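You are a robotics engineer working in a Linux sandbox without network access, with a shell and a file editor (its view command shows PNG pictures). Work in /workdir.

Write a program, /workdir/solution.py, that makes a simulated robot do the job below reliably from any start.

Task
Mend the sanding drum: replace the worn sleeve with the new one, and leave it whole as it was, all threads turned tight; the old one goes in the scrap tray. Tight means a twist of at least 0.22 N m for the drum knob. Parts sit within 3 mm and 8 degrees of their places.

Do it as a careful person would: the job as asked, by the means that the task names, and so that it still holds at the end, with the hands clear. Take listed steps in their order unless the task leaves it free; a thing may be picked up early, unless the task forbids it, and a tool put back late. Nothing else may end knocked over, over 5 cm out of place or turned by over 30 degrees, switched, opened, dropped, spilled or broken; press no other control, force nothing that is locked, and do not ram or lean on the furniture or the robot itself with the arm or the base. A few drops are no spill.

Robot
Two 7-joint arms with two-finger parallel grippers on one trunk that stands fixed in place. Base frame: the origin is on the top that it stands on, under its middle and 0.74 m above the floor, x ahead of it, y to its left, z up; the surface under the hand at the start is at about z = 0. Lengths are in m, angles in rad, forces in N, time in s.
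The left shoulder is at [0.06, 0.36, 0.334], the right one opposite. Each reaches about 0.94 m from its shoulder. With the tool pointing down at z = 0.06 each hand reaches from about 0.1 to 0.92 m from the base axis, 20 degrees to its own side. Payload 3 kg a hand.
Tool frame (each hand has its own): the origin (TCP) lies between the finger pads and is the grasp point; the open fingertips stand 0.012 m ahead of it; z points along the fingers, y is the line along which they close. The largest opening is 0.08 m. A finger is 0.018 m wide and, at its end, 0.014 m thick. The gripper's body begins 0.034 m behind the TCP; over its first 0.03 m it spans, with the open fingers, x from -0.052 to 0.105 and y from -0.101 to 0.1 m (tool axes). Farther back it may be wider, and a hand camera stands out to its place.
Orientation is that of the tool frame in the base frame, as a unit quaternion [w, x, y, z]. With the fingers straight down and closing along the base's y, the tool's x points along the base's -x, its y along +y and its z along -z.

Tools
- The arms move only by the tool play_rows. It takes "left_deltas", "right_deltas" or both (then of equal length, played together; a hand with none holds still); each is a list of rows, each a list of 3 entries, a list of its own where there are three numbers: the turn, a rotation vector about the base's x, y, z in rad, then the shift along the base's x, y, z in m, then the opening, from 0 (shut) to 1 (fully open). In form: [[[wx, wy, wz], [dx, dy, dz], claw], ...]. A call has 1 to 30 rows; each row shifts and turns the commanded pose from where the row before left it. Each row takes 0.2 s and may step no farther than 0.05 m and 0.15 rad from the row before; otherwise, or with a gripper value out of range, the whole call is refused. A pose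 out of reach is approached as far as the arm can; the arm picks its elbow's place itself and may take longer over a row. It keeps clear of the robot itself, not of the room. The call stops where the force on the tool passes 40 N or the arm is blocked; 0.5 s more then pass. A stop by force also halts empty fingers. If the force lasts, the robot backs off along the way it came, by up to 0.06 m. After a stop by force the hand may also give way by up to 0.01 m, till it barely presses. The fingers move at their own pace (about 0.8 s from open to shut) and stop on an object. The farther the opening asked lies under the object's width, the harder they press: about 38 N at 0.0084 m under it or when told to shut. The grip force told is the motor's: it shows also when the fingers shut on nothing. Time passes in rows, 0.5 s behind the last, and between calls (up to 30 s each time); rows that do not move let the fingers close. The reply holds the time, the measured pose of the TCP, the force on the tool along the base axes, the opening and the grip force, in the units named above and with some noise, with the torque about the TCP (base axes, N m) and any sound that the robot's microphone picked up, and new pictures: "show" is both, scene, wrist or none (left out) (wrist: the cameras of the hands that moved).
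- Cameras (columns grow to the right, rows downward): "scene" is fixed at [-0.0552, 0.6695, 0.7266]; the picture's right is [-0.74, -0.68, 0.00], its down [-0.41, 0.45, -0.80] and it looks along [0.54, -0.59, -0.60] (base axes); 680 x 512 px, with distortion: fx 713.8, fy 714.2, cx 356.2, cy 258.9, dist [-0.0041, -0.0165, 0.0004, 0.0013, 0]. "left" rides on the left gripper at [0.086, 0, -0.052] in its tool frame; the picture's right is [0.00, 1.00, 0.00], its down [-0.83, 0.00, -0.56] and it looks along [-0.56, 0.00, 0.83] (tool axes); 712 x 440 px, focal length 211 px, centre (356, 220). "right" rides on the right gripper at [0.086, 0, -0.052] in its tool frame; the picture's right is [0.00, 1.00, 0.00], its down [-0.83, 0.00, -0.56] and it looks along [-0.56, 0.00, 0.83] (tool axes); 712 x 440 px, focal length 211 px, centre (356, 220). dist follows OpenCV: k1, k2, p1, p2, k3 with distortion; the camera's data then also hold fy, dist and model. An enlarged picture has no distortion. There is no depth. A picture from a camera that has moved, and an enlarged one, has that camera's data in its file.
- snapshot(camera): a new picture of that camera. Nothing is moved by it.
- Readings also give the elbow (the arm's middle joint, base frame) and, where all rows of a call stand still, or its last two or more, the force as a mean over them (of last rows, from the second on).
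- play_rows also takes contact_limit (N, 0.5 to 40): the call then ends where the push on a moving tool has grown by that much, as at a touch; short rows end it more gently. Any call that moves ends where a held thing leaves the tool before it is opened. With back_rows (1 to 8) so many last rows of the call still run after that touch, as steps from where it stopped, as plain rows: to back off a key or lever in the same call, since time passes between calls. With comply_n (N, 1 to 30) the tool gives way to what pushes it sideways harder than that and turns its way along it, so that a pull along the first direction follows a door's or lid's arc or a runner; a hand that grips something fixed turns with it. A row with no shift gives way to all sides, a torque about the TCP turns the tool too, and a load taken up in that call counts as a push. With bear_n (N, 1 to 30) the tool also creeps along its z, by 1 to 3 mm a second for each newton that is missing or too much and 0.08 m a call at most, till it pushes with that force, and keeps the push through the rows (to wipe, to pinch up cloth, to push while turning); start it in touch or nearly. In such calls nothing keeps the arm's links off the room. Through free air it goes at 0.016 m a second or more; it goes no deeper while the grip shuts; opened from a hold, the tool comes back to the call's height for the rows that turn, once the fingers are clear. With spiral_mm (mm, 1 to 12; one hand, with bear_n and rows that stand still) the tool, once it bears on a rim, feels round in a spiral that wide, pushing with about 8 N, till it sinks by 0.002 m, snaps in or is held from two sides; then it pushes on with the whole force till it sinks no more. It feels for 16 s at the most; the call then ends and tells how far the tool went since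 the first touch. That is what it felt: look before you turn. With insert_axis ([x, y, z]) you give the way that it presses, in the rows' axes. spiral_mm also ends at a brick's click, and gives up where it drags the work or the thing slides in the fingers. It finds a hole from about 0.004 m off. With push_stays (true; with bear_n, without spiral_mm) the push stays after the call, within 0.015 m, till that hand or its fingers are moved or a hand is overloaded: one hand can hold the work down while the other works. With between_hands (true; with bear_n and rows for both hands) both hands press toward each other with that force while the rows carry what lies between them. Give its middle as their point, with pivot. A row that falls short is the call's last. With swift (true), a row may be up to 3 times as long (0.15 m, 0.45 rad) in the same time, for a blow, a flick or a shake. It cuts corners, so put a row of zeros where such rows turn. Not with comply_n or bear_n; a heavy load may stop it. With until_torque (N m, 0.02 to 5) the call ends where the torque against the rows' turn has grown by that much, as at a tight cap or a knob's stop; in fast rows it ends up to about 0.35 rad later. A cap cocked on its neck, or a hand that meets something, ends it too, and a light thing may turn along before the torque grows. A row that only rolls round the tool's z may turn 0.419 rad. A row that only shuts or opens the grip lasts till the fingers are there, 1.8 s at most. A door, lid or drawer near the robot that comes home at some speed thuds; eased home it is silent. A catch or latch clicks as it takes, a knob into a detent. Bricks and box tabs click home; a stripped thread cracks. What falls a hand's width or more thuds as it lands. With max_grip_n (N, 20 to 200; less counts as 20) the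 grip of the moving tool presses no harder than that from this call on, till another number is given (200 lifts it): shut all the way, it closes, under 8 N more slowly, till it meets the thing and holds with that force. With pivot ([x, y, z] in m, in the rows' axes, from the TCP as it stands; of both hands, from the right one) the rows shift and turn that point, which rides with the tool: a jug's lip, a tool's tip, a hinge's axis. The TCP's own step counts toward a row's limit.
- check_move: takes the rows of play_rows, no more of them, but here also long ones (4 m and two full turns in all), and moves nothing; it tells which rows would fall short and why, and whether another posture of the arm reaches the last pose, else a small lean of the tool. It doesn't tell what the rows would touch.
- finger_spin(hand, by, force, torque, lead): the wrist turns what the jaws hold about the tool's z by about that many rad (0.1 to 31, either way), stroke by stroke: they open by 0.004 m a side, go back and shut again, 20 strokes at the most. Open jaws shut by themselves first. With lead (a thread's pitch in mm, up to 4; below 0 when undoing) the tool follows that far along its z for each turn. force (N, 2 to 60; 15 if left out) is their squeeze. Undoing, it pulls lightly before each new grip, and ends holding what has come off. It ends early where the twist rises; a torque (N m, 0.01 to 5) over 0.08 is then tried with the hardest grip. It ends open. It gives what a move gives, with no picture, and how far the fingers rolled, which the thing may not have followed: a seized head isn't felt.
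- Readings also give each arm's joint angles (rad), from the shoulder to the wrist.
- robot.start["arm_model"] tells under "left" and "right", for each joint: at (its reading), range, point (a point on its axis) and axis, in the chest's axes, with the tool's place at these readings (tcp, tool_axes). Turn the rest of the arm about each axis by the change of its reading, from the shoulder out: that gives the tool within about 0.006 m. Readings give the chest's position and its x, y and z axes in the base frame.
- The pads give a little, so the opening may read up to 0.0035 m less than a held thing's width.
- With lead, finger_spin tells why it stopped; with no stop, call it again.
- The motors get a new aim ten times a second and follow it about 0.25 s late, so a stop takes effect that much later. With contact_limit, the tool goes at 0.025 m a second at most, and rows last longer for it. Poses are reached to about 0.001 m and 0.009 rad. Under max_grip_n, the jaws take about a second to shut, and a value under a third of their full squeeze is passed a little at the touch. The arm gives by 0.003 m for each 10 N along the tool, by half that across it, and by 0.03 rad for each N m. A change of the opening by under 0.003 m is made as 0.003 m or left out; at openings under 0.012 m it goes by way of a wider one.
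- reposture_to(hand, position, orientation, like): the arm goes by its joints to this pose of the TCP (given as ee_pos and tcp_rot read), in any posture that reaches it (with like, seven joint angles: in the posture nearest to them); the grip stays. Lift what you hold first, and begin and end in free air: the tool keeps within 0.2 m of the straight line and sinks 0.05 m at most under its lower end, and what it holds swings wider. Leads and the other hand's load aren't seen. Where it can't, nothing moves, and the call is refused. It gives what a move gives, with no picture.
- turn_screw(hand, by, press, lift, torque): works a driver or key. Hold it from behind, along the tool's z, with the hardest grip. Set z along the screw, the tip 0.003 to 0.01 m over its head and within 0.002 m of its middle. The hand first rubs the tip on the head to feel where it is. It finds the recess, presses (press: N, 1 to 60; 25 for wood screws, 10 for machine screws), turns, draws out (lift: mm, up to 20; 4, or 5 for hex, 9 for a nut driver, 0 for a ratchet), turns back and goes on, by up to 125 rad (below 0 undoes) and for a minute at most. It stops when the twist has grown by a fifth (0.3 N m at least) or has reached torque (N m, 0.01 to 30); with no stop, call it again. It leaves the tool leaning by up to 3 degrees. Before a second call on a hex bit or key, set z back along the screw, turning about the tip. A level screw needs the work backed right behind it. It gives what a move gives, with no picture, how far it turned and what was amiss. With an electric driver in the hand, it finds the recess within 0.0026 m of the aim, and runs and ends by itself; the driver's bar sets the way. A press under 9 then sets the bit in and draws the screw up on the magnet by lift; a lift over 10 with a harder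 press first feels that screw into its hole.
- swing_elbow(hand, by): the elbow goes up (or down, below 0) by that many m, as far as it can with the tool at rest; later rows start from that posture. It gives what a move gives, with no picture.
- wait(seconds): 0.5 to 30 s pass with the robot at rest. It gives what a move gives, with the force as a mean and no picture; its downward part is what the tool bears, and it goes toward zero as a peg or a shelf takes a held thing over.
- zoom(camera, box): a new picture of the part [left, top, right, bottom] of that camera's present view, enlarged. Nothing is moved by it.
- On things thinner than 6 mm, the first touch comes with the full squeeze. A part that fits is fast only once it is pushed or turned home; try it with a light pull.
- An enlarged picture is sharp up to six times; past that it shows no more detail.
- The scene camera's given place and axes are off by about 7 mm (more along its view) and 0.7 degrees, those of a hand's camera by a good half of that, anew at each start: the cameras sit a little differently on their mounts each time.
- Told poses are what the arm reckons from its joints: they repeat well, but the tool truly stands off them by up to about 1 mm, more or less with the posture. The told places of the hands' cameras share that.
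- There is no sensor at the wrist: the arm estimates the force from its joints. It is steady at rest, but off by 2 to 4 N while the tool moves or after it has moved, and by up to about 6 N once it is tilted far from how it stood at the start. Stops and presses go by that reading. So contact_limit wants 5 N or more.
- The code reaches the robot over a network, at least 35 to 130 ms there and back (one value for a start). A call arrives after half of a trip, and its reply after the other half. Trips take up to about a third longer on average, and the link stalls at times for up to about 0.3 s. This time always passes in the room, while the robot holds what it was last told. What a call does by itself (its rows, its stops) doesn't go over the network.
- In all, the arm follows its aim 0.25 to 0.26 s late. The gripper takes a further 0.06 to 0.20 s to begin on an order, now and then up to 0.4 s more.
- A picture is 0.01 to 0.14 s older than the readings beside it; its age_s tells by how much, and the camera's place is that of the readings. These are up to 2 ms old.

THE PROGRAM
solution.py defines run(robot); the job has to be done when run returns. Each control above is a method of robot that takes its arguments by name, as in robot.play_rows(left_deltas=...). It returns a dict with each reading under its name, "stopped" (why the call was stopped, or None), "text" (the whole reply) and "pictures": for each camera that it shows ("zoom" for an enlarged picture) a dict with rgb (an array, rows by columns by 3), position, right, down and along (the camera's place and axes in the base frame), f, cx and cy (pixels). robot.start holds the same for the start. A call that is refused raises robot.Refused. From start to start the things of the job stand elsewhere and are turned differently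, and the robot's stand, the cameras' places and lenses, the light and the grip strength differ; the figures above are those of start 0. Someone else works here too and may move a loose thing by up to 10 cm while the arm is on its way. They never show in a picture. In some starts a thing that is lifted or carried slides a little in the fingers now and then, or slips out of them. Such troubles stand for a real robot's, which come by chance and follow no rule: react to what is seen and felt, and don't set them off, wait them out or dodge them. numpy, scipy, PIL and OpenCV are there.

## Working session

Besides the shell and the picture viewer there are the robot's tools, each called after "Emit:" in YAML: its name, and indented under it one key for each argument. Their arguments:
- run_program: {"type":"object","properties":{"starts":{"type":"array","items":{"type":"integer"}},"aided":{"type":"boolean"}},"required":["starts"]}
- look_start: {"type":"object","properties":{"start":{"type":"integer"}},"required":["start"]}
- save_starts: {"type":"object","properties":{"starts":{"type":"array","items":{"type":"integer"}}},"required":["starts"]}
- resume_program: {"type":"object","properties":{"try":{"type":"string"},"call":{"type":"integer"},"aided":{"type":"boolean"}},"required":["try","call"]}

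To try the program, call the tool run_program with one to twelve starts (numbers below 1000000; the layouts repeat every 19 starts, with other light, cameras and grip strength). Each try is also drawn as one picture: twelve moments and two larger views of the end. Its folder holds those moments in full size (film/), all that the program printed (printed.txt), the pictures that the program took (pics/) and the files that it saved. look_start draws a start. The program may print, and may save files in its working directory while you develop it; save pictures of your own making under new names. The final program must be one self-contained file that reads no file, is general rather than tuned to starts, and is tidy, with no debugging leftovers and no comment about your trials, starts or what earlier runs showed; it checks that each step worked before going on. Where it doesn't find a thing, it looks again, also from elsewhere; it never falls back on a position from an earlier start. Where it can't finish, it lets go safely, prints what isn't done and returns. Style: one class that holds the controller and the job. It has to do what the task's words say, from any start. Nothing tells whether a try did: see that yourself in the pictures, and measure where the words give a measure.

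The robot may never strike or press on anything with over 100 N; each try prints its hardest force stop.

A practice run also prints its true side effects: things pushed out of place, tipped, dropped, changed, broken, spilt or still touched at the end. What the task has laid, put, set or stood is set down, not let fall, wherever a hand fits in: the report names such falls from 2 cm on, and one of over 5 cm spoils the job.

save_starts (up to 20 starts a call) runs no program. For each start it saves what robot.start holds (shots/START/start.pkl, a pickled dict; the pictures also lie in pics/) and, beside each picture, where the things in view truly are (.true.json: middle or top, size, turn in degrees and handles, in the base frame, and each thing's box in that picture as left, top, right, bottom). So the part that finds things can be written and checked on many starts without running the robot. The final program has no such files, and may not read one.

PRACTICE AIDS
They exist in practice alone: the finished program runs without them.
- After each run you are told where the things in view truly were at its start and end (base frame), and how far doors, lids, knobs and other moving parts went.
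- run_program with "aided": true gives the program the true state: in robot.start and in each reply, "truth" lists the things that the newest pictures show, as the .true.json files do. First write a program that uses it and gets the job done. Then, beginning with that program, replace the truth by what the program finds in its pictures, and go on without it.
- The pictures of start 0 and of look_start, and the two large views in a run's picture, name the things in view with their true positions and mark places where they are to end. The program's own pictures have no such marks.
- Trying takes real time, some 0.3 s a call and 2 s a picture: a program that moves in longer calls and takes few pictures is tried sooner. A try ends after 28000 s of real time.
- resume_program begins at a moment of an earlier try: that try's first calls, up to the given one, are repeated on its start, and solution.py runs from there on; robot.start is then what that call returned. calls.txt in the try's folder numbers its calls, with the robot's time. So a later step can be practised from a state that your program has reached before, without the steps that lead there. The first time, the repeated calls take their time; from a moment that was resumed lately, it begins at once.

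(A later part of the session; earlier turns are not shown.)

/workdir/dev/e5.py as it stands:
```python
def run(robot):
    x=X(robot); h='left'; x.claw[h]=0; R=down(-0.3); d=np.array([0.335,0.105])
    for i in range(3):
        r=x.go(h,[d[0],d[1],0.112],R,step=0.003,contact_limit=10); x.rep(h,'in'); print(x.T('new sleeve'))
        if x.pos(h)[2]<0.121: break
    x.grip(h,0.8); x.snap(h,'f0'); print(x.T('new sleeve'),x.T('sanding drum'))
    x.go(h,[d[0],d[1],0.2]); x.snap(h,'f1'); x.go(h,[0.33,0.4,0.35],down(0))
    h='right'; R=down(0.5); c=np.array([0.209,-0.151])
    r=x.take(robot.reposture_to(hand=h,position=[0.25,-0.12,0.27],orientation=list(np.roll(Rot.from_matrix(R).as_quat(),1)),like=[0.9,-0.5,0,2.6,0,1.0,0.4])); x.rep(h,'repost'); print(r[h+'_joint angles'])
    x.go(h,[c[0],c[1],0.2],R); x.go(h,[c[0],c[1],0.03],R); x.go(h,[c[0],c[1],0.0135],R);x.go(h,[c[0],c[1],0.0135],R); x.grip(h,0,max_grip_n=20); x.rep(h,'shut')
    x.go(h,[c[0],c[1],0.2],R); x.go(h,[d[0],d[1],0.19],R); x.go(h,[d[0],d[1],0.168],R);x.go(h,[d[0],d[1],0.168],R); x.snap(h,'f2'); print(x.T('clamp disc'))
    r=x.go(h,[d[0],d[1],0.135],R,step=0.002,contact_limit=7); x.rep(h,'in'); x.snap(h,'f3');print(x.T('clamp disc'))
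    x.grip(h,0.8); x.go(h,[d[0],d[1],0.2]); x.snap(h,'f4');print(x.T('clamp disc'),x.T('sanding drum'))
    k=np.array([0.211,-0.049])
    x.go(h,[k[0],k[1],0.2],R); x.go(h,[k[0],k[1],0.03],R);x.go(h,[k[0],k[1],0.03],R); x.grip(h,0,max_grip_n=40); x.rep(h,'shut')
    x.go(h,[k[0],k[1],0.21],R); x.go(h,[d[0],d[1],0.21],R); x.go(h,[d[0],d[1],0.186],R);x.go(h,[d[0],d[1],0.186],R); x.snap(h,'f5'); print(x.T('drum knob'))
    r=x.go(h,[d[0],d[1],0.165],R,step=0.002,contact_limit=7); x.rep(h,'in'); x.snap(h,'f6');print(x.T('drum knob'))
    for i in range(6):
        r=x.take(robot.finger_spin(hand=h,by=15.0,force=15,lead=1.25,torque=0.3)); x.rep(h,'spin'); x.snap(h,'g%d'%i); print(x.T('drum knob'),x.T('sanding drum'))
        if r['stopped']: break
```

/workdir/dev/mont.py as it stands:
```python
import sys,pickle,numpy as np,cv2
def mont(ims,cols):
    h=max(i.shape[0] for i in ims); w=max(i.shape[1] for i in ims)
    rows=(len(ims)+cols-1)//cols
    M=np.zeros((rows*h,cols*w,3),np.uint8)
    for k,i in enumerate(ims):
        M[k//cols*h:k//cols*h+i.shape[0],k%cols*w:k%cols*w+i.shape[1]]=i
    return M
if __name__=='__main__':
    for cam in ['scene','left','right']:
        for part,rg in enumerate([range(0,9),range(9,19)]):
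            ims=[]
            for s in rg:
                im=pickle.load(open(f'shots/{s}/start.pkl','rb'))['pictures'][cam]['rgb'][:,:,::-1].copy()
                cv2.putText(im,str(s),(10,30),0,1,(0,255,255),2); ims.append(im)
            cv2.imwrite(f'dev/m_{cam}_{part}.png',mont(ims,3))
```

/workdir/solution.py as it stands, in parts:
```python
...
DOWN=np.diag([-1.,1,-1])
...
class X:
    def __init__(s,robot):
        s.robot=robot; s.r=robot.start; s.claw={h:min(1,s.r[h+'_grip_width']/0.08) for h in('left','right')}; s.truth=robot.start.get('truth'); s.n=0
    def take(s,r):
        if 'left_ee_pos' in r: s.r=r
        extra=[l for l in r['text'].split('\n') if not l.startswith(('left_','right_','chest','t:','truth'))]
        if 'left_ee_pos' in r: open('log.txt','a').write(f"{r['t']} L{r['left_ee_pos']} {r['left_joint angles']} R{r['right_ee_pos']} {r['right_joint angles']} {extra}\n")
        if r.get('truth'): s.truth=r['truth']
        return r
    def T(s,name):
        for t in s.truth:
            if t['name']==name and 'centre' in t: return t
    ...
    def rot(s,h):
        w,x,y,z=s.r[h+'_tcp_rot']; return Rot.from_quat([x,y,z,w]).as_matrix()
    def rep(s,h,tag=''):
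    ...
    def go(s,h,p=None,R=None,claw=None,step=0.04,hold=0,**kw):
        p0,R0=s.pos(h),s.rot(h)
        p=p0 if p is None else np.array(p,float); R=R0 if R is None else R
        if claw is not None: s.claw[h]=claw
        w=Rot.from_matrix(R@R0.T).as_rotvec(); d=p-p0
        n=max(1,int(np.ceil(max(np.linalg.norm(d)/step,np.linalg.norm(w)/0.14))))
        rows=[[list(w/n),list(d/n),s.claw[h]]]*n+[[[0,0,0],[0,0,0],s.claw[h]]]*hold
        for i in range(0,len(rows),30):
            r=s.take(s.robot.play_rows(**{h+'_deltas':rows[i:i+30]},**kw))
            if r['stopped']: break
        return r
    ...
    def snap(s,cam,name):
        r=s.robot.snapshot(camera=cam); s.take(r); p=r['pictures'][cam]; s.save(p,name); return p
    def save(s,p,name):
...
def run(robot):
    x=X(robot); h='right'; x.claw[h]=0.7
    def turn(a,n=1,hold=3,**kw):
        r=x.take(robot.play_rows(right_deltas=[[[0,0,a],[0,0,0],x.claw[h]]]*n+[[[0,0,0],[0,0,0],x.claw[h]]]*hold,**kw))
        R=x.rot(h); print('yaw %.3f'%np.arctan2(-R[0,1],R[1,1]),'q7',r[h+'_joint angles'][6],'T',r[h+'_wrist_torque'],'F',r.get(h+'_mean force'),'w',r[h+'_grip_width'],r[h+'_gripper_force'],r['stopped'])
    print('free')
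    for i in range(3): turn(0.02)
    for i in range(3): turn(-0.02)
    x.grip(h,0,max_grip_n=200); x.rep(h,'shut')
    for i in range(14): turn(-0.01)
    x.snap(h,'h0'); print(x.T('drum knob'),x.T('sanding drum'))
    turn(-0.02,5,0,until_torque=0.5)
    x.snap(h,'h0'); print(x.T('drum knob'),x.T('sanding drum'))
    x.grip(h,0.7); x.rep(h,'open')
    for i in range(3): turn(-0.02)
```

```bash
cd /workdir; cat > dev/ortho.py <<'E'
import pickle,numpy as np,cv2,sys
sys.path.insert(0,'dev')
from mont import mont
def proj(p,P):
    d=P-p['position']; z=d@p['along']; return p['cx']+p['f']*(d@p['right'])/z, p['cy']+p['f']*(d@p['down'])/z, z
def ortho(p,z=0,res=0.002):
    xs=np.arange(0.9,-0.3,-res); ys=np.arange(0.95,-0.95,-res)
    Xg,Yg=np.meshgrid(xs,ys,indexing='ij'); P=np.stack([Xg,Yg,np.full_like(Xg,z)],-1)
    u,v,w=proj(p,P); u[w<0.01]=-1
    im=cv2.remap(p['rgb'][:,:,::-1],u.astype('f4'),v.astype('f4'),cv2.INTER_LINEAR)
    for x in np.arange(-0.2,0.9,0.2):
        r=int((0.9-x)/res); cv2.line(im,(0,r),(20,r),(0,255,255),1); cv2.putText(im,'%.1f'%x,(22,r+4),0,0.45,(0,255,255))
        for y in np.arange(-0.8,0.9,0.2): cv2.circle(im,(int((0.95-y)/res),r),2,(0,255,255),-1)
    return im
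ims=[]
for s,c in [(7,'scene'),(12,'scene'),(1,'left'),(9,'right')]:
    ims.append(ortho(pickle.load(open(f'shots/{s}/start.pkl','rb'))['pictures'][c]))
cv2.imwrite('dev/t.png',mont(ims,2))
E
python3 dev/ortho.py
```

```text
(no output)
```

View /workdir/dev/t.png

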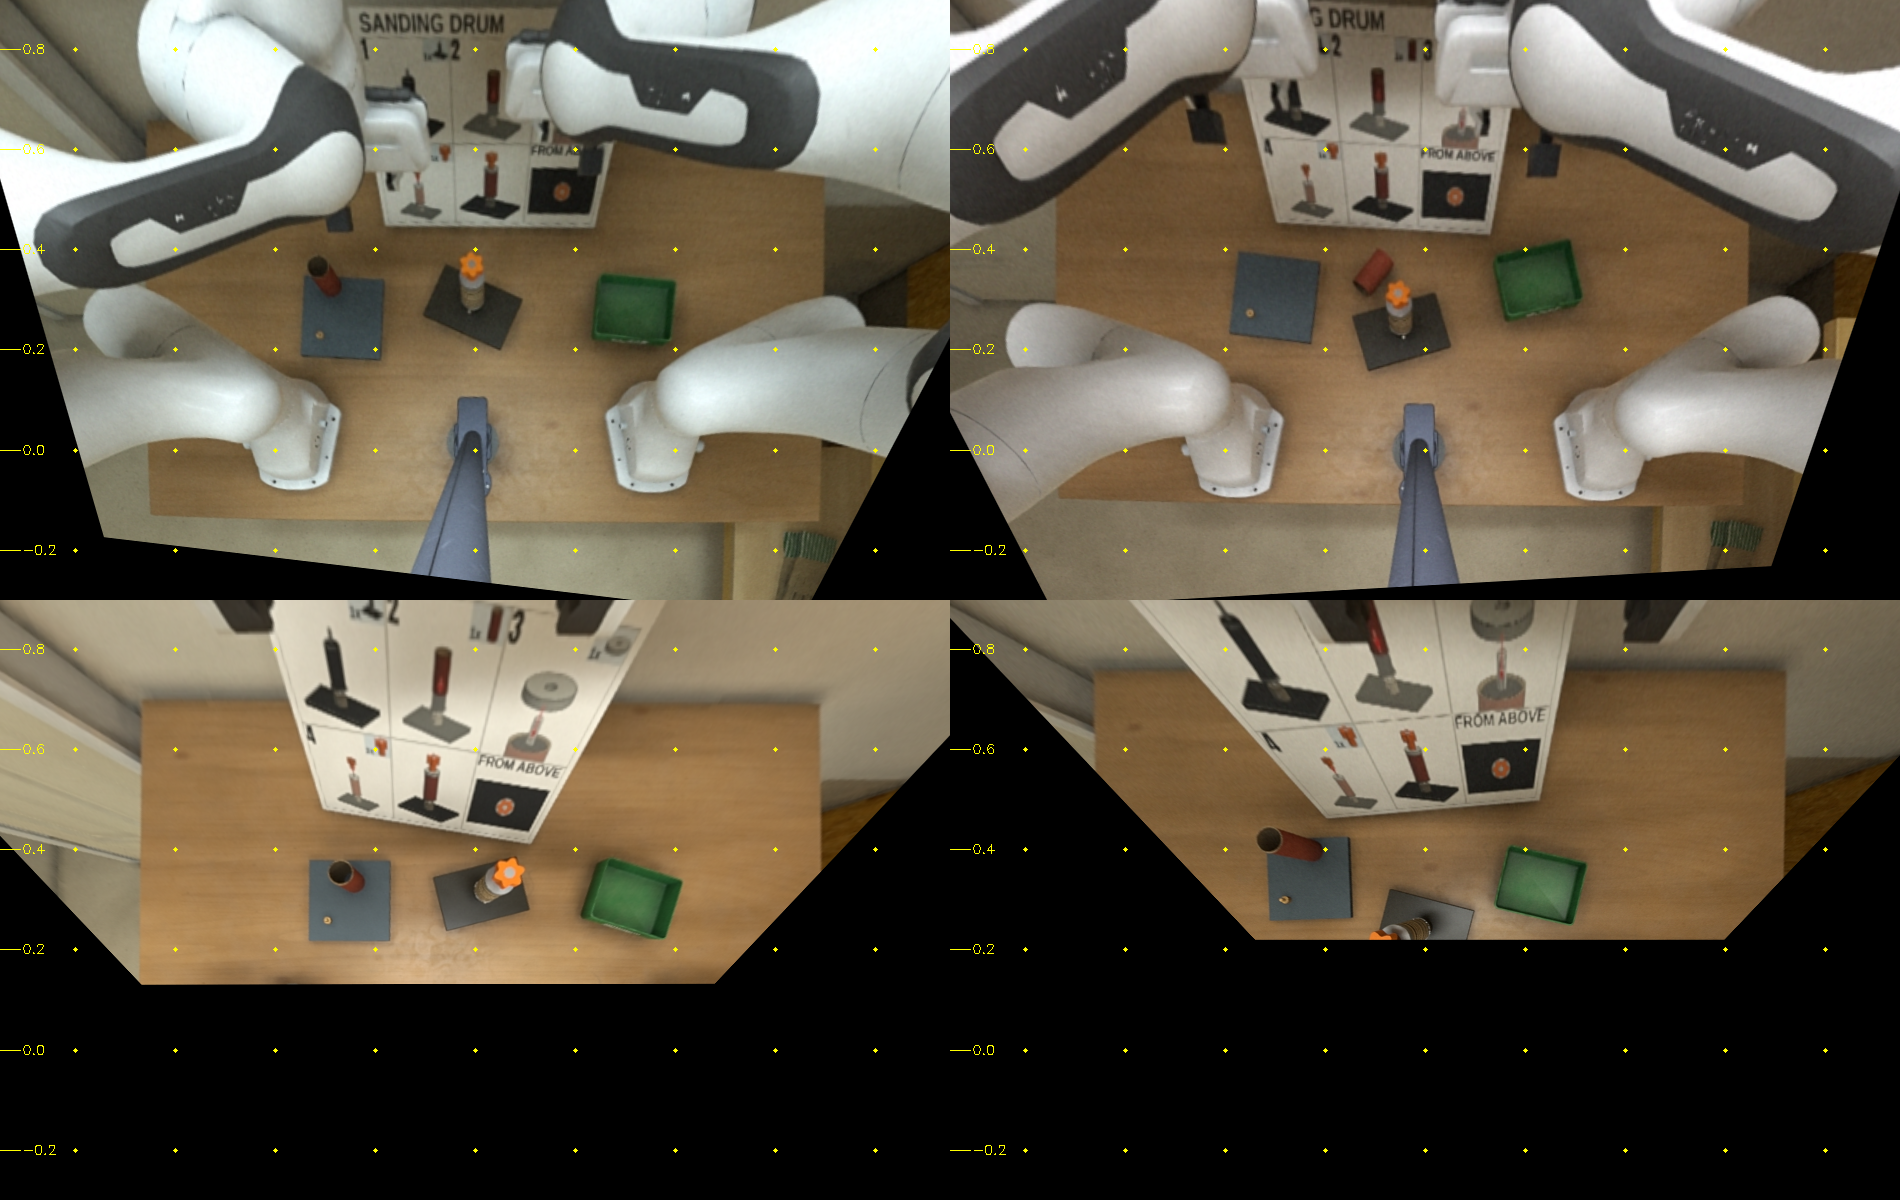

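```bash
cd /workdir; cat > dev/pilot.py <<'E'
import numpy as np, cv2, pickle, json
from scipy.spatial.transform import Rotation
X,Y,Z=np.eye(3); DOWN=np.diag([-1.,1,-1]); SIDE={'left':1,'right':-1}
def turn(v): return cv2.Rodrigues(np.asarray(v,float))[0]
def rotvec(R): return Rotation.from_matrix(R).as_rotvec()
def down(yaw): return turn(Z*yaw)@DOWN
def wrap(a,period=2*np.pi): return (a+period/2)%period-period/2
class P:
    def __init__(s,robot):
        s.robot=robot; s.now=robot.start; s.arms=robot.start['arm_model']; s.truth={}; s.n=0; s.note(robot.start)
        s.aim={h:s.pose(h) for h in SIDE}; s.claw={h:1.0 for h in SIDE}; s.log=open('log.txt','w')
    def note(s,r):
        for t in r.get('truth',[]):
            if 'centre' in t: s.truth[t['name']]=t
    def call(s,name,**a):
        r=getattr(s.robot,name)(**a); s.note(r)
        if 'left_ee_pos' in r:
            s.now=r
            extra=[l for l in r['text'].split('\n') if not l.startswith(('left_','right_','chest','t:','truth')) and 'joints allow' not in l]
            h=a.get('hand') or ('left' if 'left_deltas' in a else 'right')
            s.log.write(f"{r['t']} {name} {h} {r[h+'_ee_pos']} w{r[h+'_grip_width']} F{r[h+'_force']} q{r[h+'_joint angles']} {extra}\n"); s.log.flush()
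            if any('reach' in e or 'left the' in e or 'heard' in e or 'sound' in e for e in extra): print(r['t'],extra)
        return r
    def pose(s,h): return np.array(s.now[h+'_ee_pos']),Rotation.from_quat(np.roll(s.now[h+'_tcp_rot'],-1)).as_matrix()
    def q(s,h): return np.array(s.now[h+'_joint angles'])
    def sh(s,h): return np.array(s.arms[h]['point'][0])+s.now['chest position']
    def az(s,h,p): d=np.array(p)[:2]-s.sh(h)[:2]; return np.arctan2(d[1],d[0])
    def chain(s,h,q):
        m=s.arms[h]; R=np.eye(3); t=np.array(s.now['chest position'],float); pts=[]; axs=[]
        for p,a,d in zip(np.array(m['point']),np.array(m['axis']),q-m['at']):
            pts.append(R@p+t); axs.append(R@a); T=turn(a/np.linalg.norm(a)*d); t=t+R@(p-T@p); R=R@T
        return np.array(pts),np.array(axs),R@m['tcp']+t,R@np.array(m['tool_axes']).T
    def ik(s,h,p,R,q,free=np.ones(7)):
        q=np.array(q,float); lo,hi=np.array(s.arms[h]['range']).T
        for i in range(40):
            pts,axs,p1,R1=s.chain(h,q); e=np.r_[p-p1,0.3*rotvec(R@R1.T)]
            if np.linalg.norm(e)<5e-4: return q
            J=np.r_[np.cross(axs,p1-pts).T,0.3*axs.T]*free
            d=J.T@np.linalg.solve(J@J.T+1e-4*np.eye(6),e); q=np.clip(q+d*min(1,0.4/np.abs(d).max()),lo+0.03,hi-0.03)
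    def play(s,h,poses,**kw):
        rows=[]; p0,R0=s.aim[h]
        for p,R in poses:
            rows.append([rotvec(R@R0.T).tolist(),(p-p0).tolist(),s.claw[h]]); p0,R0=p,R
        for i in range(0,len(rows),30):
            r=s.call('play_rows',**{h+'_deltas':rows[i:i+30]},**kw)
            if r['stopped'] or 'out of reach' in r['text']: s.aim[h]=s.pose(h); return False
        s.aim[h]=(p0,R0); return True
    def move(s,h,p,R=None,step=0.03,**kw):
        p0,R0=s.aim[h]; p=np.array(p,float); R=R0 if R is None else R; w=rotvec(R@R0.T)
        n=max(1,int(np.ceil(max(np.linalg.norm(p-p0)/step,np.linalg.norm(w)/0.12))))
        return s.play(h,[(p0+(p-p0)*k/n,turn(w*k/n)@R0) for k in range(1,n+1)],**kw)
    def settle(s,h,p,R):
        out=[]
        for i in range(4):
            p1,R1=s.pose(h); e=p-p1; w=rotvec(R@R1.T); out.append((round(np.linalg.norm(e)*1000,2),round(np.linalg.norm(w)*1000,1)))
            if np.linalg.norm(e)<0.00025 and np.linalg.norm(w)<0.004: break
            s.move(h,s.aim[h][0]+e,turn(w)@s.aim[h][1])
        s.log.write(f'settle {out}\n')
    def yaw(s,h):
        p,R=s.aim[h]; y=np.arctan2(-R[0,1],R[1,1]); g=s.az(h,p)+SIDE[h]*s.q(h)[6]
        return g+wrap(y-g)
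    def best(s,h,p,yaw=0,period=1e-3):
        g=s.az(h,p)-SIDE[h]*0.3; return g+wrap(yaw-g,period)
    def travel(s,h,p,yaw,z=0.3,fix=True):
        p=np.array(p,float); p0=s.aim[h][0]
        if p0[2]<z-0.001: s.move(h,[p0[0],p0[1],z])
        p0=s.aim[h][0]; p1=np.array([p[0],p[1],max(z,p[2])]); y0=s.yaw(h); c=s.sh(h)[:2]
        n=int(np.ceil(max(np.linalg.norm(p1-p0)/0.03,abs(yaw-y0)/0.12,1))); rmin=min(0.33,np.linalg.norm(p0[:2]-c),np.linalg.norm(p1[:2]-c)); poses=[]
        for k in range(1,n+1):
            a=p0+(p1-p0)*k/n; d=a[:2]-c; a[:2]=c+d*max(1,rmin/np.linalg.norm(d)); poses.append((a,down(y0+(yaw-y0)*k/n)))
        s.play(h,poses)
        if fix:
            az=s.az(h,p1); q=s.ik(h,p1,down(yaw),[-SIDE[h]*az,-0.3,0,2.4,0,1,SIDE[h]*(yaw-az)],np.array([1,1,0,1,1,1,1]))
            if q is not None and np.abs(q-s.q(h)).max()>0.6:
                s.call('reposture_to',hand=h,position=p1.tolist(),orientation=np.roll(Rotation.from_matrix(down(yaw)).as_quat(),1).tolist(),like=q.tolist()); s.aim[h]=s.pose(h); s.log.write(f'like {q.round(3)}\n')
        if np.linalg.norm(p-p1)>1e-4: s.move(h,p,down(yaw))
    def rest(s,h): p=[0.2,SIDE[h]*0.66,0.42]; s.travel(h,p,s.best(h,p),0.4)
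    def grip(s,h,w,**kw):
        s.claw[h]=w/0.08; s.play(h,[s.aim[h]]*2,**kw); return s.now[h+'_grip_width']
    def look(s,h,tag,Pt=None,half=0.04):
        if Pt is None: r=s.call('snapshot',camera=h); pic=r['pictures'][h]
        else:
            p,R=s.pose(h); c=dict(position=p+R@[0.086,0,-0.052],right=R@[0,1,0],down=R@[-0.8265,0,-0.563],along=R@[-0.563,0,0.8265],f=211.1,cx=356,cy=220)
            d=np.array(Pt)-c['position']; z=d@c['along']; u=c['cx']+c['f']*d@c['right']/z; v=c['cy']+c['f']*d@c['down']/z; k=max(36,c['f']*half/z)
            r=s.call('zoom',camera=h,box=[int(max(0,u-k)),int(max(0,v-k)),int(min(712,u+k)),int(min(440,v+k))]); pic=r['pictures']['zoom']
        s.n+=1; d=dict(pic,hand=h,tcp=s.pose(h),truth=r.get('truth'),tag=tag,width=s.now[h+'_grip_width']); d['rgb']=cv2.imencode('.png',pic['rgb'][:,:,::-1])[1]
        pickle.dump(d,open(f'v{s.n:03d}_{tag}.pkl','wb'))
    def c(s,name): return np.array(s.truth[name]['centre'])
    def rel(s,h,name,tag):
        p,R=s.pose(h); t=s.truth[name]; print(f"  {s.now['t']} {tag} {name} rel",(R.T@(s.c(name)-p)*1000).round(1),'tilt',t['tilt'],'w',s.now[h+'_grip_width'],'at',t['centre'])
    def top(s,h,name,yaw,tag,zt):
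        c=s.c(name); R=down(yaw); p=np.array([c[0],c[1],max(zt+0.09,0.12)])-R@[0.086,0,0]; s.travel(h,p,yaw,0.26); s.look(h,tag,[c[0],c[1],zt])
    def pick(s,h,name,dz,period=1e-3,force=200):
        for i in range(3):
            s.look(h,'wide'); c=s.c(name); yaw=s.best(h,c,np.radians(s.truth[name]['yaw']),period)
            if s.truth[name]['tilt']>10: raise RuntimeError(name+' lies')
            zt=s.truth[name]['foot_top_z'][1]; s.grip(h,0.07)
            s.top(h,name,yaw,'top_'+name[-5:].strip()+name[0],zt)
            if np.linalg.norm(c-s.c(name))>0.004: print(s.now['t'],name,'moved (top)',c,s.c(name)); continue
            p=np.array([c[0],c[1],zt+dz]); R=down(yaw)
            s.move(h,p+Z*0.07,R); s.look(h,'hover_'+name[-5:].strip()+name[0],c,0.055)
            if np.linalg.norm(c-s.c(name))>0.004: print(s.now['t'],name,'moved (hover)',c,s.c(name)); continue
            s.move(h,p,R,step=0.01); s.settle(h,p,R); s.look(h,'at_'+name[-5:].strip()+name[0],c,0.045)
            if np.linalg.norm(c-s.c(name))>0.004: print(s.now['t'],name,'moved (at)',c,s.c(name)); continue
            s.grip(h,0,max_grip_n=force); s.look(h,'shut_'+name[-5:].strip()+name[0],c,0.045); s.rel(h,name,'shut'); return
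        raise RuntimeError('no pick')
    def held(s,h,name,tag):
        p,R=s.pose(h); s.look(h,'held_'+name[-5:].strip()+name[0],p+R@[0,0,0.015],0.045); s.rel(h,name,tag)
        if s.now[h+'_grip_width']<0.03: s.call('wait',seconds=2); s.travel(h,[0.3,0,0.4],0); s.look(h,'lost'); print(s.truth[name]); raise RuntimeError(name+' lost')
    def put(s,h,name,xy,zfoot,ztravel,drum=False):
        s.move(h,[*s.aim[h][0][:2],ztravel],step=0.015); s.held(h,name,'lifted')
        yaw=s.best(h,xy); R=down(yaw); t=s.truth[name]; off=s.pose(h)[0][2]-t['foot_top_z'][0]
        if drum:
            s.travel(h,np.array([xy[0],xy[1],ztravel])-R@[0.086,0,0],yaw,ztravel,False); s.look(h,'drumtop_'+name[0],[*xy,0.14]); xy=s.c('sanding drum')[:2]
        s.travel(h,[xy[0],xy[1],ztravel],yaw,ztravel,False)
        p=np.array([xy[0],xy[1],(0.158 if drum else zfoot+0.012)+off]); s.move(h,p); s.held(h,name,'over')
        d=s.c(name)-s.pose(h)[0]
        if np.linalg.norm(d[:2])>0.0015: p[:2]-=d[:2]; s.move(h,p)
        s.settle(h,p,R)
        s.move(h,[p[0],p[1],zfoot+off-0.004],step=0.003,contact_limit=9 if drum else 6); s.held(h,name,'down')
    def let(s,h,name):
        s.grip(h,0.066); s.move(h,s.aim[h][0]+Z*0.07); s.look(h,'left_'+name[-5:].strip()+name[0],s.c(name),0.055); print('  left',s.truth[name])
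    def job(s):
        for h in SIDE: s.play(h,[(s.aim[h][0]+Z*0.02,s.aim[h][1])])
        k=s.c('drum knob') if 'drum knob' in s.truth else None
        s.rest('right')
        for h in SIDE:
            if h=='right': s.rest('left')
            s.travel(h,[0.27,SIDE[h]*0.1,0.42],0,0.4); s.look(h,'survey'); k=s.c('drum knob'); k[2]=0.173
            y0=s.best(h,k)
            for dy,off in [(-1.3,(0.086,0,0.12)),(-1.3,(0,0,0.04)),(0,(0.05,0.07,0.08)),(0,(0.086,0,0.06)),(1.3,(0.05,-0.07,0.08)),(1.3,(0,0,0.04))]:
                R=down(y0+dy); s.travel(h,k-R@off,y0+dy,0.2,False); s.look(h,'cal',k,0.035)
        h='right'; s.pick(h,'drum knob',-0.007,np.pi/3)
        for i in range(6):
            r=s.call('finger_spin',hand=h,by=-31.,force=40 if i==0 else 20,lead=-1.25)
            if r['stopped']: break
        print(r['stopped']); s.aim[h]=s.pose(h); s.claw[h]=0; s.move(h,s.aim[h][0]+Z*0.025,step=0.005); s.held(h,'drum knob','off'); d=s.c('drum knob')
        s.travel(h,s.aim[h][0],s.best(h,d),0.2,False)
        free=[]
        for x in np.arange(0.16,0.46,0.02):
            for y in np.arange(-0.15,0.5,0.02):
                p=np.array([x,y]); cl=min([np.linalg.norm(p-s.c(n)[:2])-r for n,r in [('sanding drum',0.11),('scrap tray',0.11),('new sleeve',0.11),('spares board',0.09)]]+[np.linalg.norm(p-s.sh(h)[:2])-0.33,np.linalg.norm(p-s.sh('left')[:2])-0.2,np.linalg.norm(p)-0.17,s.c('leaflet')[0]-0.15-x])
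                free.append((cl,x,y))
        free.sort(reverse=True); a=np.array(free[0][1:]); b=next(np.array(f[1:]) for f in free if np.linalg.norm(np.array(f[1:])-a)>0.09); print('park',a,b,free[0])
        s.put(h,'drum knob',a,0,0.21); s.let(h,'drum knob')
        s.pick(h,'clamp disc',0.0045); s.put(h,'clamp disc',b,0,0.19); s.let(h,'clamp disc')
        t=s.c('scrap tray')
        if np.linalg.norm(t[:2]-s.sh(h)[:2])<0.34: s.rest(h); h='left'
        s.pick(h,'worn sleeve',-0.006,force=20); s.put(h,'worn sleeve',t[:2],0.004,0.235); s.let(h,'worn sleeve')
        if h=='left': s.rest(h); h='right'
        s.travel(h,[0.3,0.1,0.4],0.5); s.pick(h,'new sleeve',-0.006,force=20); s.put(h,'new sleeve',s.c('sanding drum')[:2],0.052,0.235,True); s.let(h,'new sleeve')
        s.travel(h,[0.25,0.0,0.35],0.5); s.pick(h,'clamp disc',0.0055); s.put(h,'clamp disc',s.c('sanding drum')[:2],0.128,0.2,True); s.let(h,'clamp disc')
        s.travel(h,[0.25,0.0,0.35],0.5); s.pick(h,'drum knob',-0.007,np.pi/3); s.put(h,'drum knob',s.c('sanding drum')[:2],0.14,0.22,True)
        for i in range(6):
            r=s.call('finger_spin',hand=h,by=31.,force=15,lead=1.25,torque=0.35)
            if r['stopped']: break
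        print(r['stopped']); s.aim[h]=s.pose(h); s.let(h,'drum knob')
def run(robot):
    s=P(robot)
    try: s.job()
    except RuntimeError as e: print('FAIL',e)
E
cp dev/pilot.py solution.py
```

```text
(no output)
```

Emit:
run_program:
  starts: [1,3]
  aided: true

```text
start 1: the program crashed; ended at 27 s after 20 calls; force stops 0; side effects: none; picture: runs/010_start1/film.png
truly, at the start (base frame, m): sanding drum middle [0.311, -0.015, 0.075], turned -76.0 degrees; new sleeve middle [0.333, 0.236, 0.047], turned 69.0 degrees; clamp disc middle [0.311, -0.015, 0.132], turned -76.0 degrees; drum knob middle [0.311, -0.015, 0.154], turned -76.0 degrees; worn sleeve middle [0.311, -0.015, 0.09], turned -76.0 degrees; scrap tray top [0.299, -0.303, 0.004], turned 73.0 degrees; leaflet middle [0.541, 0.077, 0.133], turned -99.0 degrees; scrap tray middle [0.299, -0.303, 0.018], turned -107.0 degrees
truly, at the end (base frame, m): sanding drum middle [0.311, -0.015, 0.075], turned -76.0 degrees; new sleeve middle [0.333, 0.236, 0.047], turned 69.0 degrees; clamp disc middle [0.311, -0.015, 0.132], turned -76.0 degrees; drum knob middle [0.311, -0.015, 0.154], turned -76.0 degrees; worn sleeve middle [0.311, -0.015, 0.09], turned -76.0 degrees; scrap tray top [0.299, -0.303, 0.004], turned 73.0 degrees; leaflet middle [0.541, 0.077, 0.133], turned -99.0 degrees
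Traceback (most recent call last):
  File "solution.py", line 160, in run
    try: s.job()
         ~~~~~^^
  File "solution.py", line 128, in job
    if h=='right': s.rest('left')
                   ~~~~~~^^^^^^^^
  File "solution.py", line 77, in rest
    def rest(s,h): p=[0.2,SIDE[h]*0.66,0.42]; s.travel(h,p,s.best(h,p),0.4)
                                              ~~~~~~~~^^^^^^^^^^^^^^^^^^^^^
  File "solution.py", line 71, in travel
    s.play(h,poses)
    ~~~~~~^^^^^^^^^
  File "solution.py", line 45, in play
    r=s.call('play_rows',**{h+'_deltas':rows[i:i+30]},**kw)
  File "solution.py", line 16, in call
    r=getattr(s.robot,name)(**a); s.note(r)
Refused: row 13 steps farther than a row can; nothing moved

start 3: the program crashed; ended at 8 s after 10 calls; force stops 0; side effects: none; picture: runs/010_start3/film.png
truly, at the start (base frame, m): sanding drum middle [0.33, 0.022, 0.075], turned -111.0 degrees; new sleeve middle [0.293, 0.261, 0.047], turned -169.0 degrees; clamp disc middle [0.33, 0.022, 0.132], turned -111.0 degrees; drum knob middle [0.33, 0.022, 0.154], turned -111.0 degrees; worn sleeve middle [0.33, 0.022, 0.09], turned -111.0 degrees; scrap tray top [0.343, -0.244, 0.004], turned 88.0 degrees; scrap tray middle [0.343, -0.244, 0.018], turned -92.0 degrees; leaflet middle [0.563, 0.036, 0.133], turned -84.0 degrees
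truly, at the end (base frame, m): sanding drum middle [0.33, 0.022, 0.075], turned -111.0 degrees; new sleeve middle [0.293, 0.261, 0.047], turned -169.0 degrees; clamp disc middle [0.33, 0.022, 0.132], turned -111.0 degrees; drum knob middle [0.33, 0.022, 0.154], turned -111.0 degrees; worn sleeve middle [0.33, 0.022, 0.09], turned -111.0 degrees; scrap tray top [0.343, -0.244, 0.004], turned 88.0 degrees; scrap tray middle [0.343, -0.244, 0.018], turned -92.0 degrees; leaflet middle [0.563, 0.036, 0.133], turned -84.0 degrees
Traceback (most recent call last):
  File "solution.py", line 160, in run
    try: s.job()
         ~~~~~^^
  File "solution.py", line 132, in job
    R=down(y0+dy); s.travel(h,k-R@off,y0+dy,0.2,False); s.look(h,'cal',k,0.035)
                                                        ~~~~~~^^^^^^^^^^^^^^^^^
  File "solution.py", line 85, in look
    r=s.call('zoom',camera=h,box=[int(max(0,u-k)),int(max(0,v-k)),int(min(712,u+k)),int(min(440,v+k))]); pic=r['pictures']['zoom']
  File "solution.py", line 16, in call
    r=getattr(s.robot,name)(**a); s.note(r)
Refused: -3 is not a number from 0 to 712
```

```bash
cd /workdir; ls runs; cut -c1-230 runs/010_start1/printed.txt; cut -c1-200 runs/010_start1/log.txt | grep -E "settle|like|reposture" | head -30
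```

```text
002_start0
003_start0
004_start0
005_start0
006_start0
007_start0
008_start0
009_start0
010_start1
010_start3
Traceback (most recent call last):
  File "solution.py", line 160, in run
    try: s.job()
         ~~~~~^^
  File "solution.py", line 128, in job
    if h=='right': s.rest('left')
                   ~~~~~~^^^^^^^^
  File "solution.py", line 77, in rest
    def rest(s,h): p=[0.2,SIDE[h]*0.66,0.42]; s.travel(h,p,s.best(h,p),0.4)
                                              ~~~~~~~~^^^^^^^^^^^^^^^^^^^^^
  File "solution.py", line 71, in travel
    s.play(h,poses)
    ~~~~~~^^^^^^^^^
  File "solution.py", line 45, in play
    r=s.call('play_rows',**{h+'_deltas':rows[i:i+30]},**kw)
  File "solution.py", line 16, in call
    r=getattr(s.robot,name)(**a); s.note(r)
Refused: row 13 steps farther than a row can; nothing moved
8.2 reposture_to right [0.2, -0.6595, 0.4198] w0.08 F[-0.4, 0.8, 1.9] q[-1.122, -0.733, -0.009, 2.508, -0.005, 1.365, -0.291] []
like [-1.134 -0.731  0.     2.506  0.     1.366 -0.3  ]
```

```bash
cd /workdir; cut -c1-420 runs/010_start3/log.txt;  cut -c1-300 runs/010_start1/log.txt | tail -8
```

```text
0.8 play_rows left [0.5754, 0.3293, 0.3932] w0.08 F[-0.8, -0.7, -0.2] q[0.101, -0.133, -0.04, 2.061, -0.007, 1.215, 0.066] []
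1.6 play_rows right [0.3159, -0.1141, 0.3986] w0.08 F[1.9, 1.3, 0.1] q[0.634, -0.653, 0.108, 2.506, 0.068, 1.285, 0.7] []
3.5 play_rows right [0.3564, -0.2195, 0.4042] w0.08 F[1.6, 1.6, -0.2] q[0.475, -0.74, -0.026, 2.552, -0.017, 1.333, 0.667] ['the right wrist leant on something, up to 47 N', 'stops so far: 1', 'stopped in row 7 (right hand): the arm was blocked; the commanded pose is now the measured one']
4.5 reposture_to right [0.3568, -0.2217, 0.4045] w0.08 F[2.1, 1.8, -1.6] q[0.473, -0.742, -0.028, 2.553, -0.024, 1.333, 0.66] ['the right wrist leant on something, up to 30 N', 'stops so far: 2', 'stopped (right hand): the arm was blocked (hand on something outside); the commanded pose is now the measured one']
like [-1.134 -0.732  0.     2.507  0.     1.366 -0.3  ]
5.3 play_rows left [0.5759, 0.3296, 0.4006] w0.08 F[-1.6, -1.0, -0.6] q[0.101, -0.134, -0.04, 2.046, -0.007, 1.232, 0.066] ['stops so far: 2']
6.2 play_rows left [0.5618, 0.3231, 0.4005] w0.08 F[-0.6, -2.1, -1.9] q[0.106, -0.173, -0.031, 2.086, -0.003, 1.236, 0.084] ['the left forearm leant on something, up to 35 N', 'stops so far: 3', 'stopped in row 2 (left hand): the arm was blocked; the commanded pose is now the measured one']
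7.2 reposture_to left [0.5599, 0.3231, 0.4] w0.08 F[-0.7, -0.6, -1.5] q[0.106, -0.175, -0.031, 2.089, -0.003, 1.237, 0.093] ['the left forearm leant on something, up to 17 N', 'stops so far: 4', 'stopped (left hand): the arm was blocked; the commanded pose is now the measured one']
like [ 0.891 -0.721  0.     2.5   -0.     1.362  0.891]
8.2 play_rows left [0.555, 0.3218, 0.3974] w0.08 F[-1.1, -0.6, -0.2] q[0.11, -0.194, -0.033, 2.117, 0.002, 1.222, 0.052] ['the left forearm leant on something, up to 26 N', 'hardest press of base, trunk or arm so far: 31 N', 'stops so far: 5', 'stopped in row 2 (left hand): the arm was blocked; the commanded pose is now the measured one']
9.2 play_rows left [0.2695, 0.0995, 0.4202] w0.08 F[0.3, 0.1, 1.6] q[0.641, -0.738, 0.195, 2.498, 0.131, 1.372, 0.761] []
14.3 play_rows left [0.2394, -0.061, 0.2925] w0.08 F[-0.2, 0.8, 1.7] q[1.187, -0.22, -0.019, 2.424, -0.002, 0.939, -1.408] []
15.9 play_rows left [0.3124, -0.0152, 0.2123] w0.08 F[-0.4, -1.2, 1.6] q[1.094, -0.098, -0.117, 2.527, -0.01, 0.714, -1.59] []
18.8 play_rows left [0.2593, -0.0832, 0.2517] w0.08 F[-0.6, -0.3, 1.4] q[1.08, -0.075, 0.068, 2.382, 0.005, 0.836, -0.134] []
20.1 play_rows left [0.3365, -0.098, 0.2316] w0.08 F[-0.3, -0.2, 0.8] q[1.007, 0.091, 0.019, 2.232, 0.0, 0.82, -0.257] []
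23.0 play_rows left [0.3603, 0.0551, 0.2512] w0.08 F[-0.3, 0.0, -0.1] q[0.899, -0.248, -0.106, 2.571, -0.035, 0.815, 0.843] []
24.5 play_rows left [0.3116, -0.0158, 0.2116] w0.08 F[0.3, 0.2, 1.6] q[0.97, -0.096, 0.01, 2.529, -0.002, 0.709, 1.005] []
26.6 play_rows left [0.312, -0.015, 0.3992] w0.08 F[-0.5, -0.7, 1.4] q[0.983, -0.335, -0.003, 2.253, -0.002, 1.22, 1.002] []
```

View /workdir/runs/010_start3/film.png

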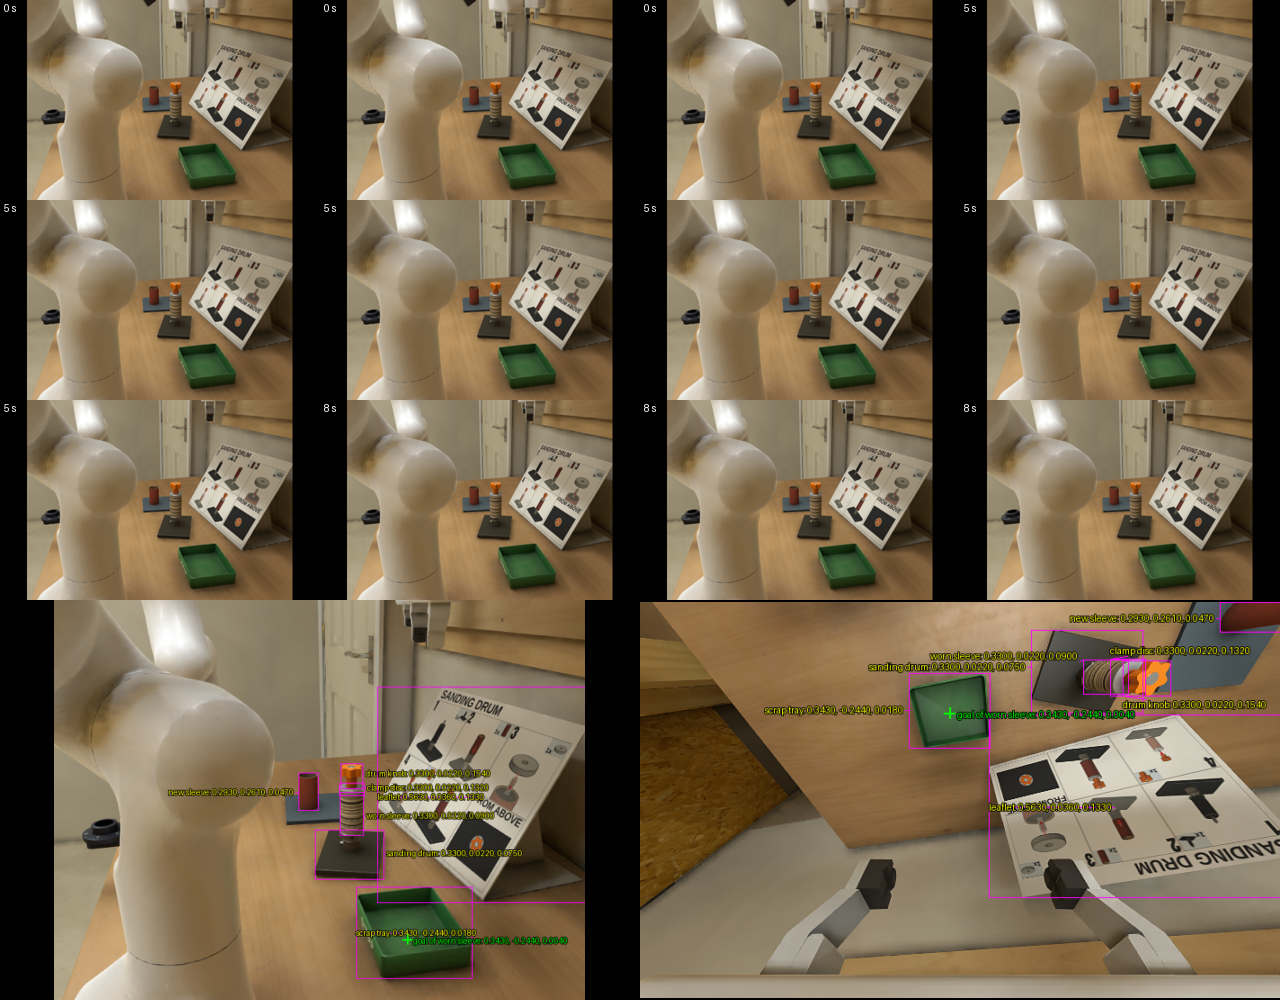

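```bash
cd /workdir; python3 - <<'E'
import cv2
a=cv2.imread('dev/m_scene_1.png'); cv2.imwrite('dev/t.png',cv2.resize(a,None,fx=0.6,fy=0.6,interpolation=cv2.INTER_AREA))
import pickle
for s in range(19):
    d=pickle.load(open(f'shots/{s}/start.pkl','rb')); print(s,d['left_elbow'],d['right_elbow'],d['left_joint angles'][:4],d['right_joint angles'][:4])
E
```

```text
0 [-0.001, 0.355, 0.655] [0.019, -0.3729, 0.6581] [-0.075, -0.443, 0.007, 2.517] [0.677, -0.375, 0.192, 2.222]
1 [-0.039, 0.414, 0.6408] [-0.0859, -0.4412, 0.6151] [0.606, -0.602, 0.147, 2.395] [0.56, -0.789, 0.113, 2.519]
2 [-0.052, 0.427, 0.6329] [-0.0439, -0.4239, 0.6371] [0.614, -0.665, 0.119, 2.517] [0.632, -0.635, 0.117, 2.632]
3 [0.1039, 0.359, 0.658] [-0.045, -0.427, 0.636] [0.101, -0.12, -0.04, 2.1] [0.635, -0.646, 0.11, 2.552]
4 [-0.0521, 0.342, 0.6401] [0.0219, -0.3719, 0.658] [-0.192, -0.611, -0.045, 2.499] [0.691, -0.363, 0.182, 2.368]
5 [-0.11, 0.391, 0.6109] [0.0119, -0.3802, 0.6561] [0.253, -0.81, 0.15, 2.634] [0.677, -0.405, 0.175, 2.396]
6 [0.042, 0.4359, 0.6511] [-0.0579, -0.264, 0.623] [0.997, -0.473, -0.325, 2.403] [-0.374, -0.675, 0.602, 2.597]
7 [-0.0703, 0.438, 0.6231] [-0.0029, -0.3751, 0.654] [0.599, -0.735, 0.112, 2.747] [0.431, -0.45, 0.155, 2.606]
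8 [-0.04, 0.4182, 0.6391] [-0.0211, -0.38, 0.65] [0.531, -0.618, 0.007, 2.428] [0.408, -0.508, 0.162, 2.532]
9 [-0.0151, 0.4311, 0.6442] [-0.0049, -0.374, 0.654] [0.684, -0.574, -0.096, 2.421] [0.424, -0.454, 0.175, 2.499]
10 [-0.0579, 0.436, 0.6291] [-0.046, -0.418, 0.6378] [0.632, -0.698, 0.096, 2.627] [0.599, -0.63, 0.148, 2.529]
11 [-0.01, 0.4001, 0.6509] [-0.0301, -0.3611, 0.648] [0.663, -0.501, 0.14, 2.477] [0.016, -0.534, 0.002, 2.609]
12 [-0.0861, 0.3958, 0.6241] [-0.0521, -0.419, 0.635] [0.314, -0.731, 0.136, 2.592] [0.581, -0.649, 0.154, 2.499]
13 [-0.085, 0.4451, 0.614] [-0.0538, -0.4299, 0.6319] [0.579, -0.794, 0.103, 2.583] [0.618, -0.677, 0.115, 2.606]
14 [-0.03, 0.3731, 0.6481] [0.0848, -0.3689, 0.66] [0.342, -0.525, 0.218, 2.524] [0.291, -0.185, -0.194, 2.096]
15 [-0.0621, 0.4131, 0.6319] [-0.058, -0.4329, 0.6289] [0.532, -0.668, 0.194, 2.599] [0.614, -0.693, 0.108, 2.519]
16 [-0.0561, 0.367, 0.6389] [0.028, -0.3669, 0.659] [0.03, -0.62, -0.044, 2.417] [0.707, -0.34, 0.183, 2.286]
17 [-0.0831, 0.4401, 0.6169] [-0.024, -0.4088, 0.646] [0.572, -0.777, 0.119, 2.634] [0.642, -0.555, 0.138, 2.566]
18 [-0.0921, 0.4, 0.6208] [0.055, -0.4141, 0.6561] [0.319, -0.752, 0.119, 2.562] [1.011, -0.394, -0.302, 2.323]
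```

View /workdir/dev/t.png

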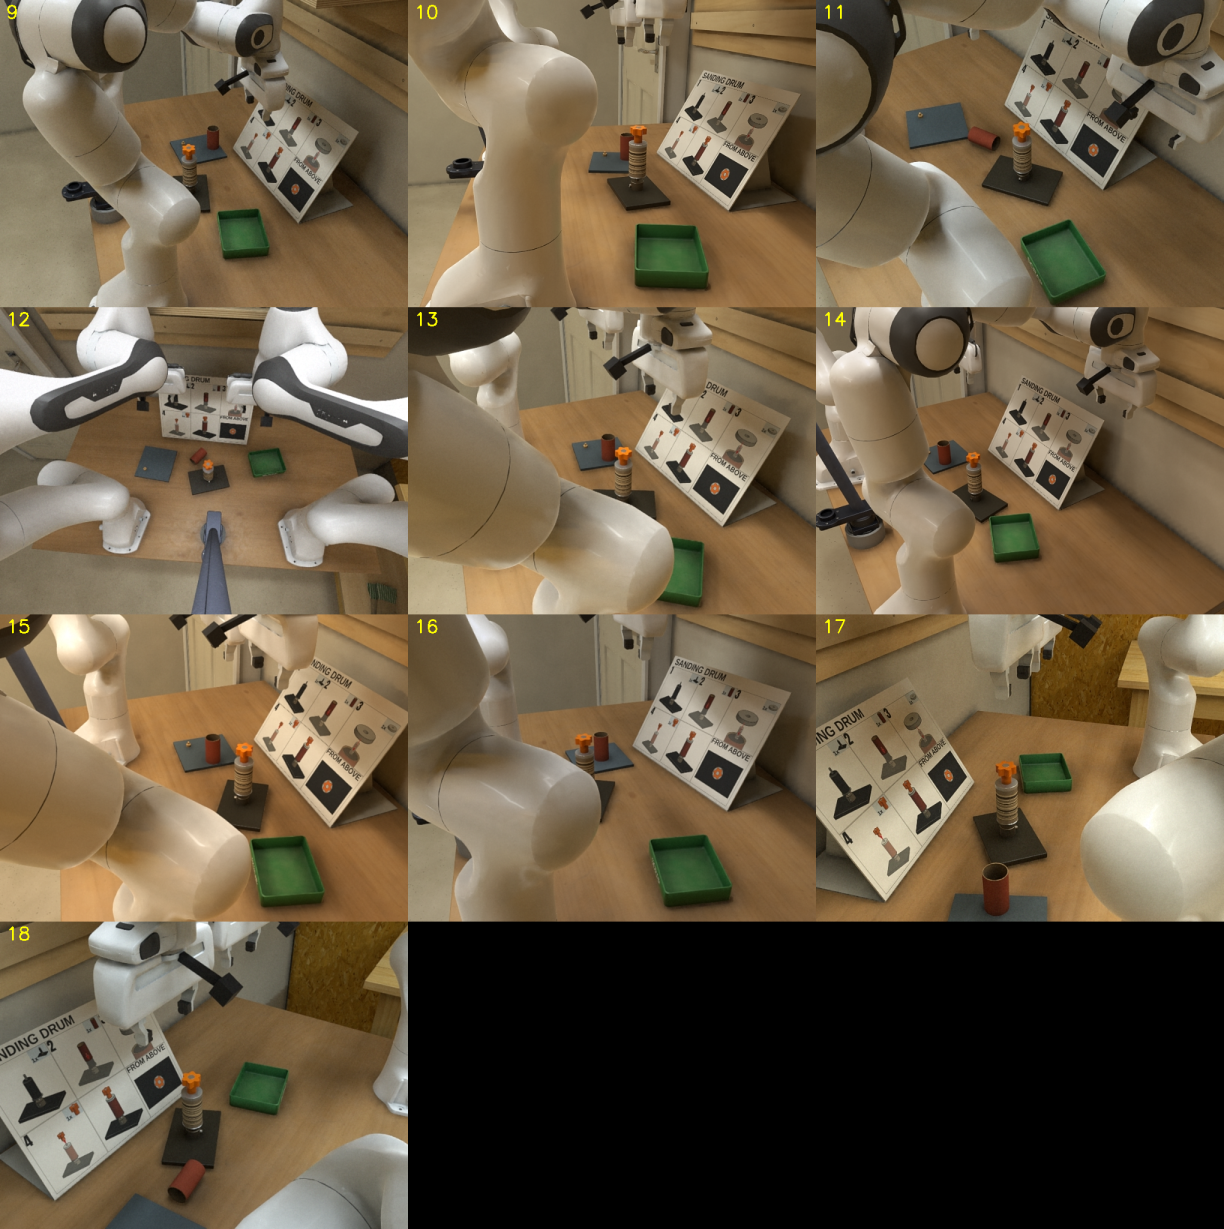

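```bash
cd /workdir; cat > dev/e7.py <<'E'
def run(robot):
    s=P(robot)
    def sv(h,n):
        r=s.call('snapshot',camera=h); cv2.imwrite(n+'.png',r['pictures'][h]['rgb'][:,:,::-1]); pickle.dump(r['pictures'][h],open(n+'.pkl','wb'))
    h='right'
    s.move(h,[0.33,-0.2,0.28]); s.move(h,[0.4,-0.42,0.22])
    s.move(h,[0.45,-0.45,0.2],turn(Z*-0.25)@turn(Y*-1.2)@DOWN); sv(h,'u0')
    s.move(h,[0.45,-0.45,0.3],turn(Z*-0.25)@turn(Y*-1.9)@DOWN); sv(h,'u1')
    s.move(h,[0.45,-0.4,0.3],turn(Z*-0.25)@turn(X*1.0)@turn(Y*-1.9)@DOWN); sv(h,'u2')
    s.move(h,[0.45,-0.4,0.3],turn(Z*-0.25)@turn(X*-1.0)@turn(Y*-1.9)@DOWN); sv(h,'u3')
E
cat dev/pilot.py dev/e7.py > solution.py
```

```text
(no output)
```

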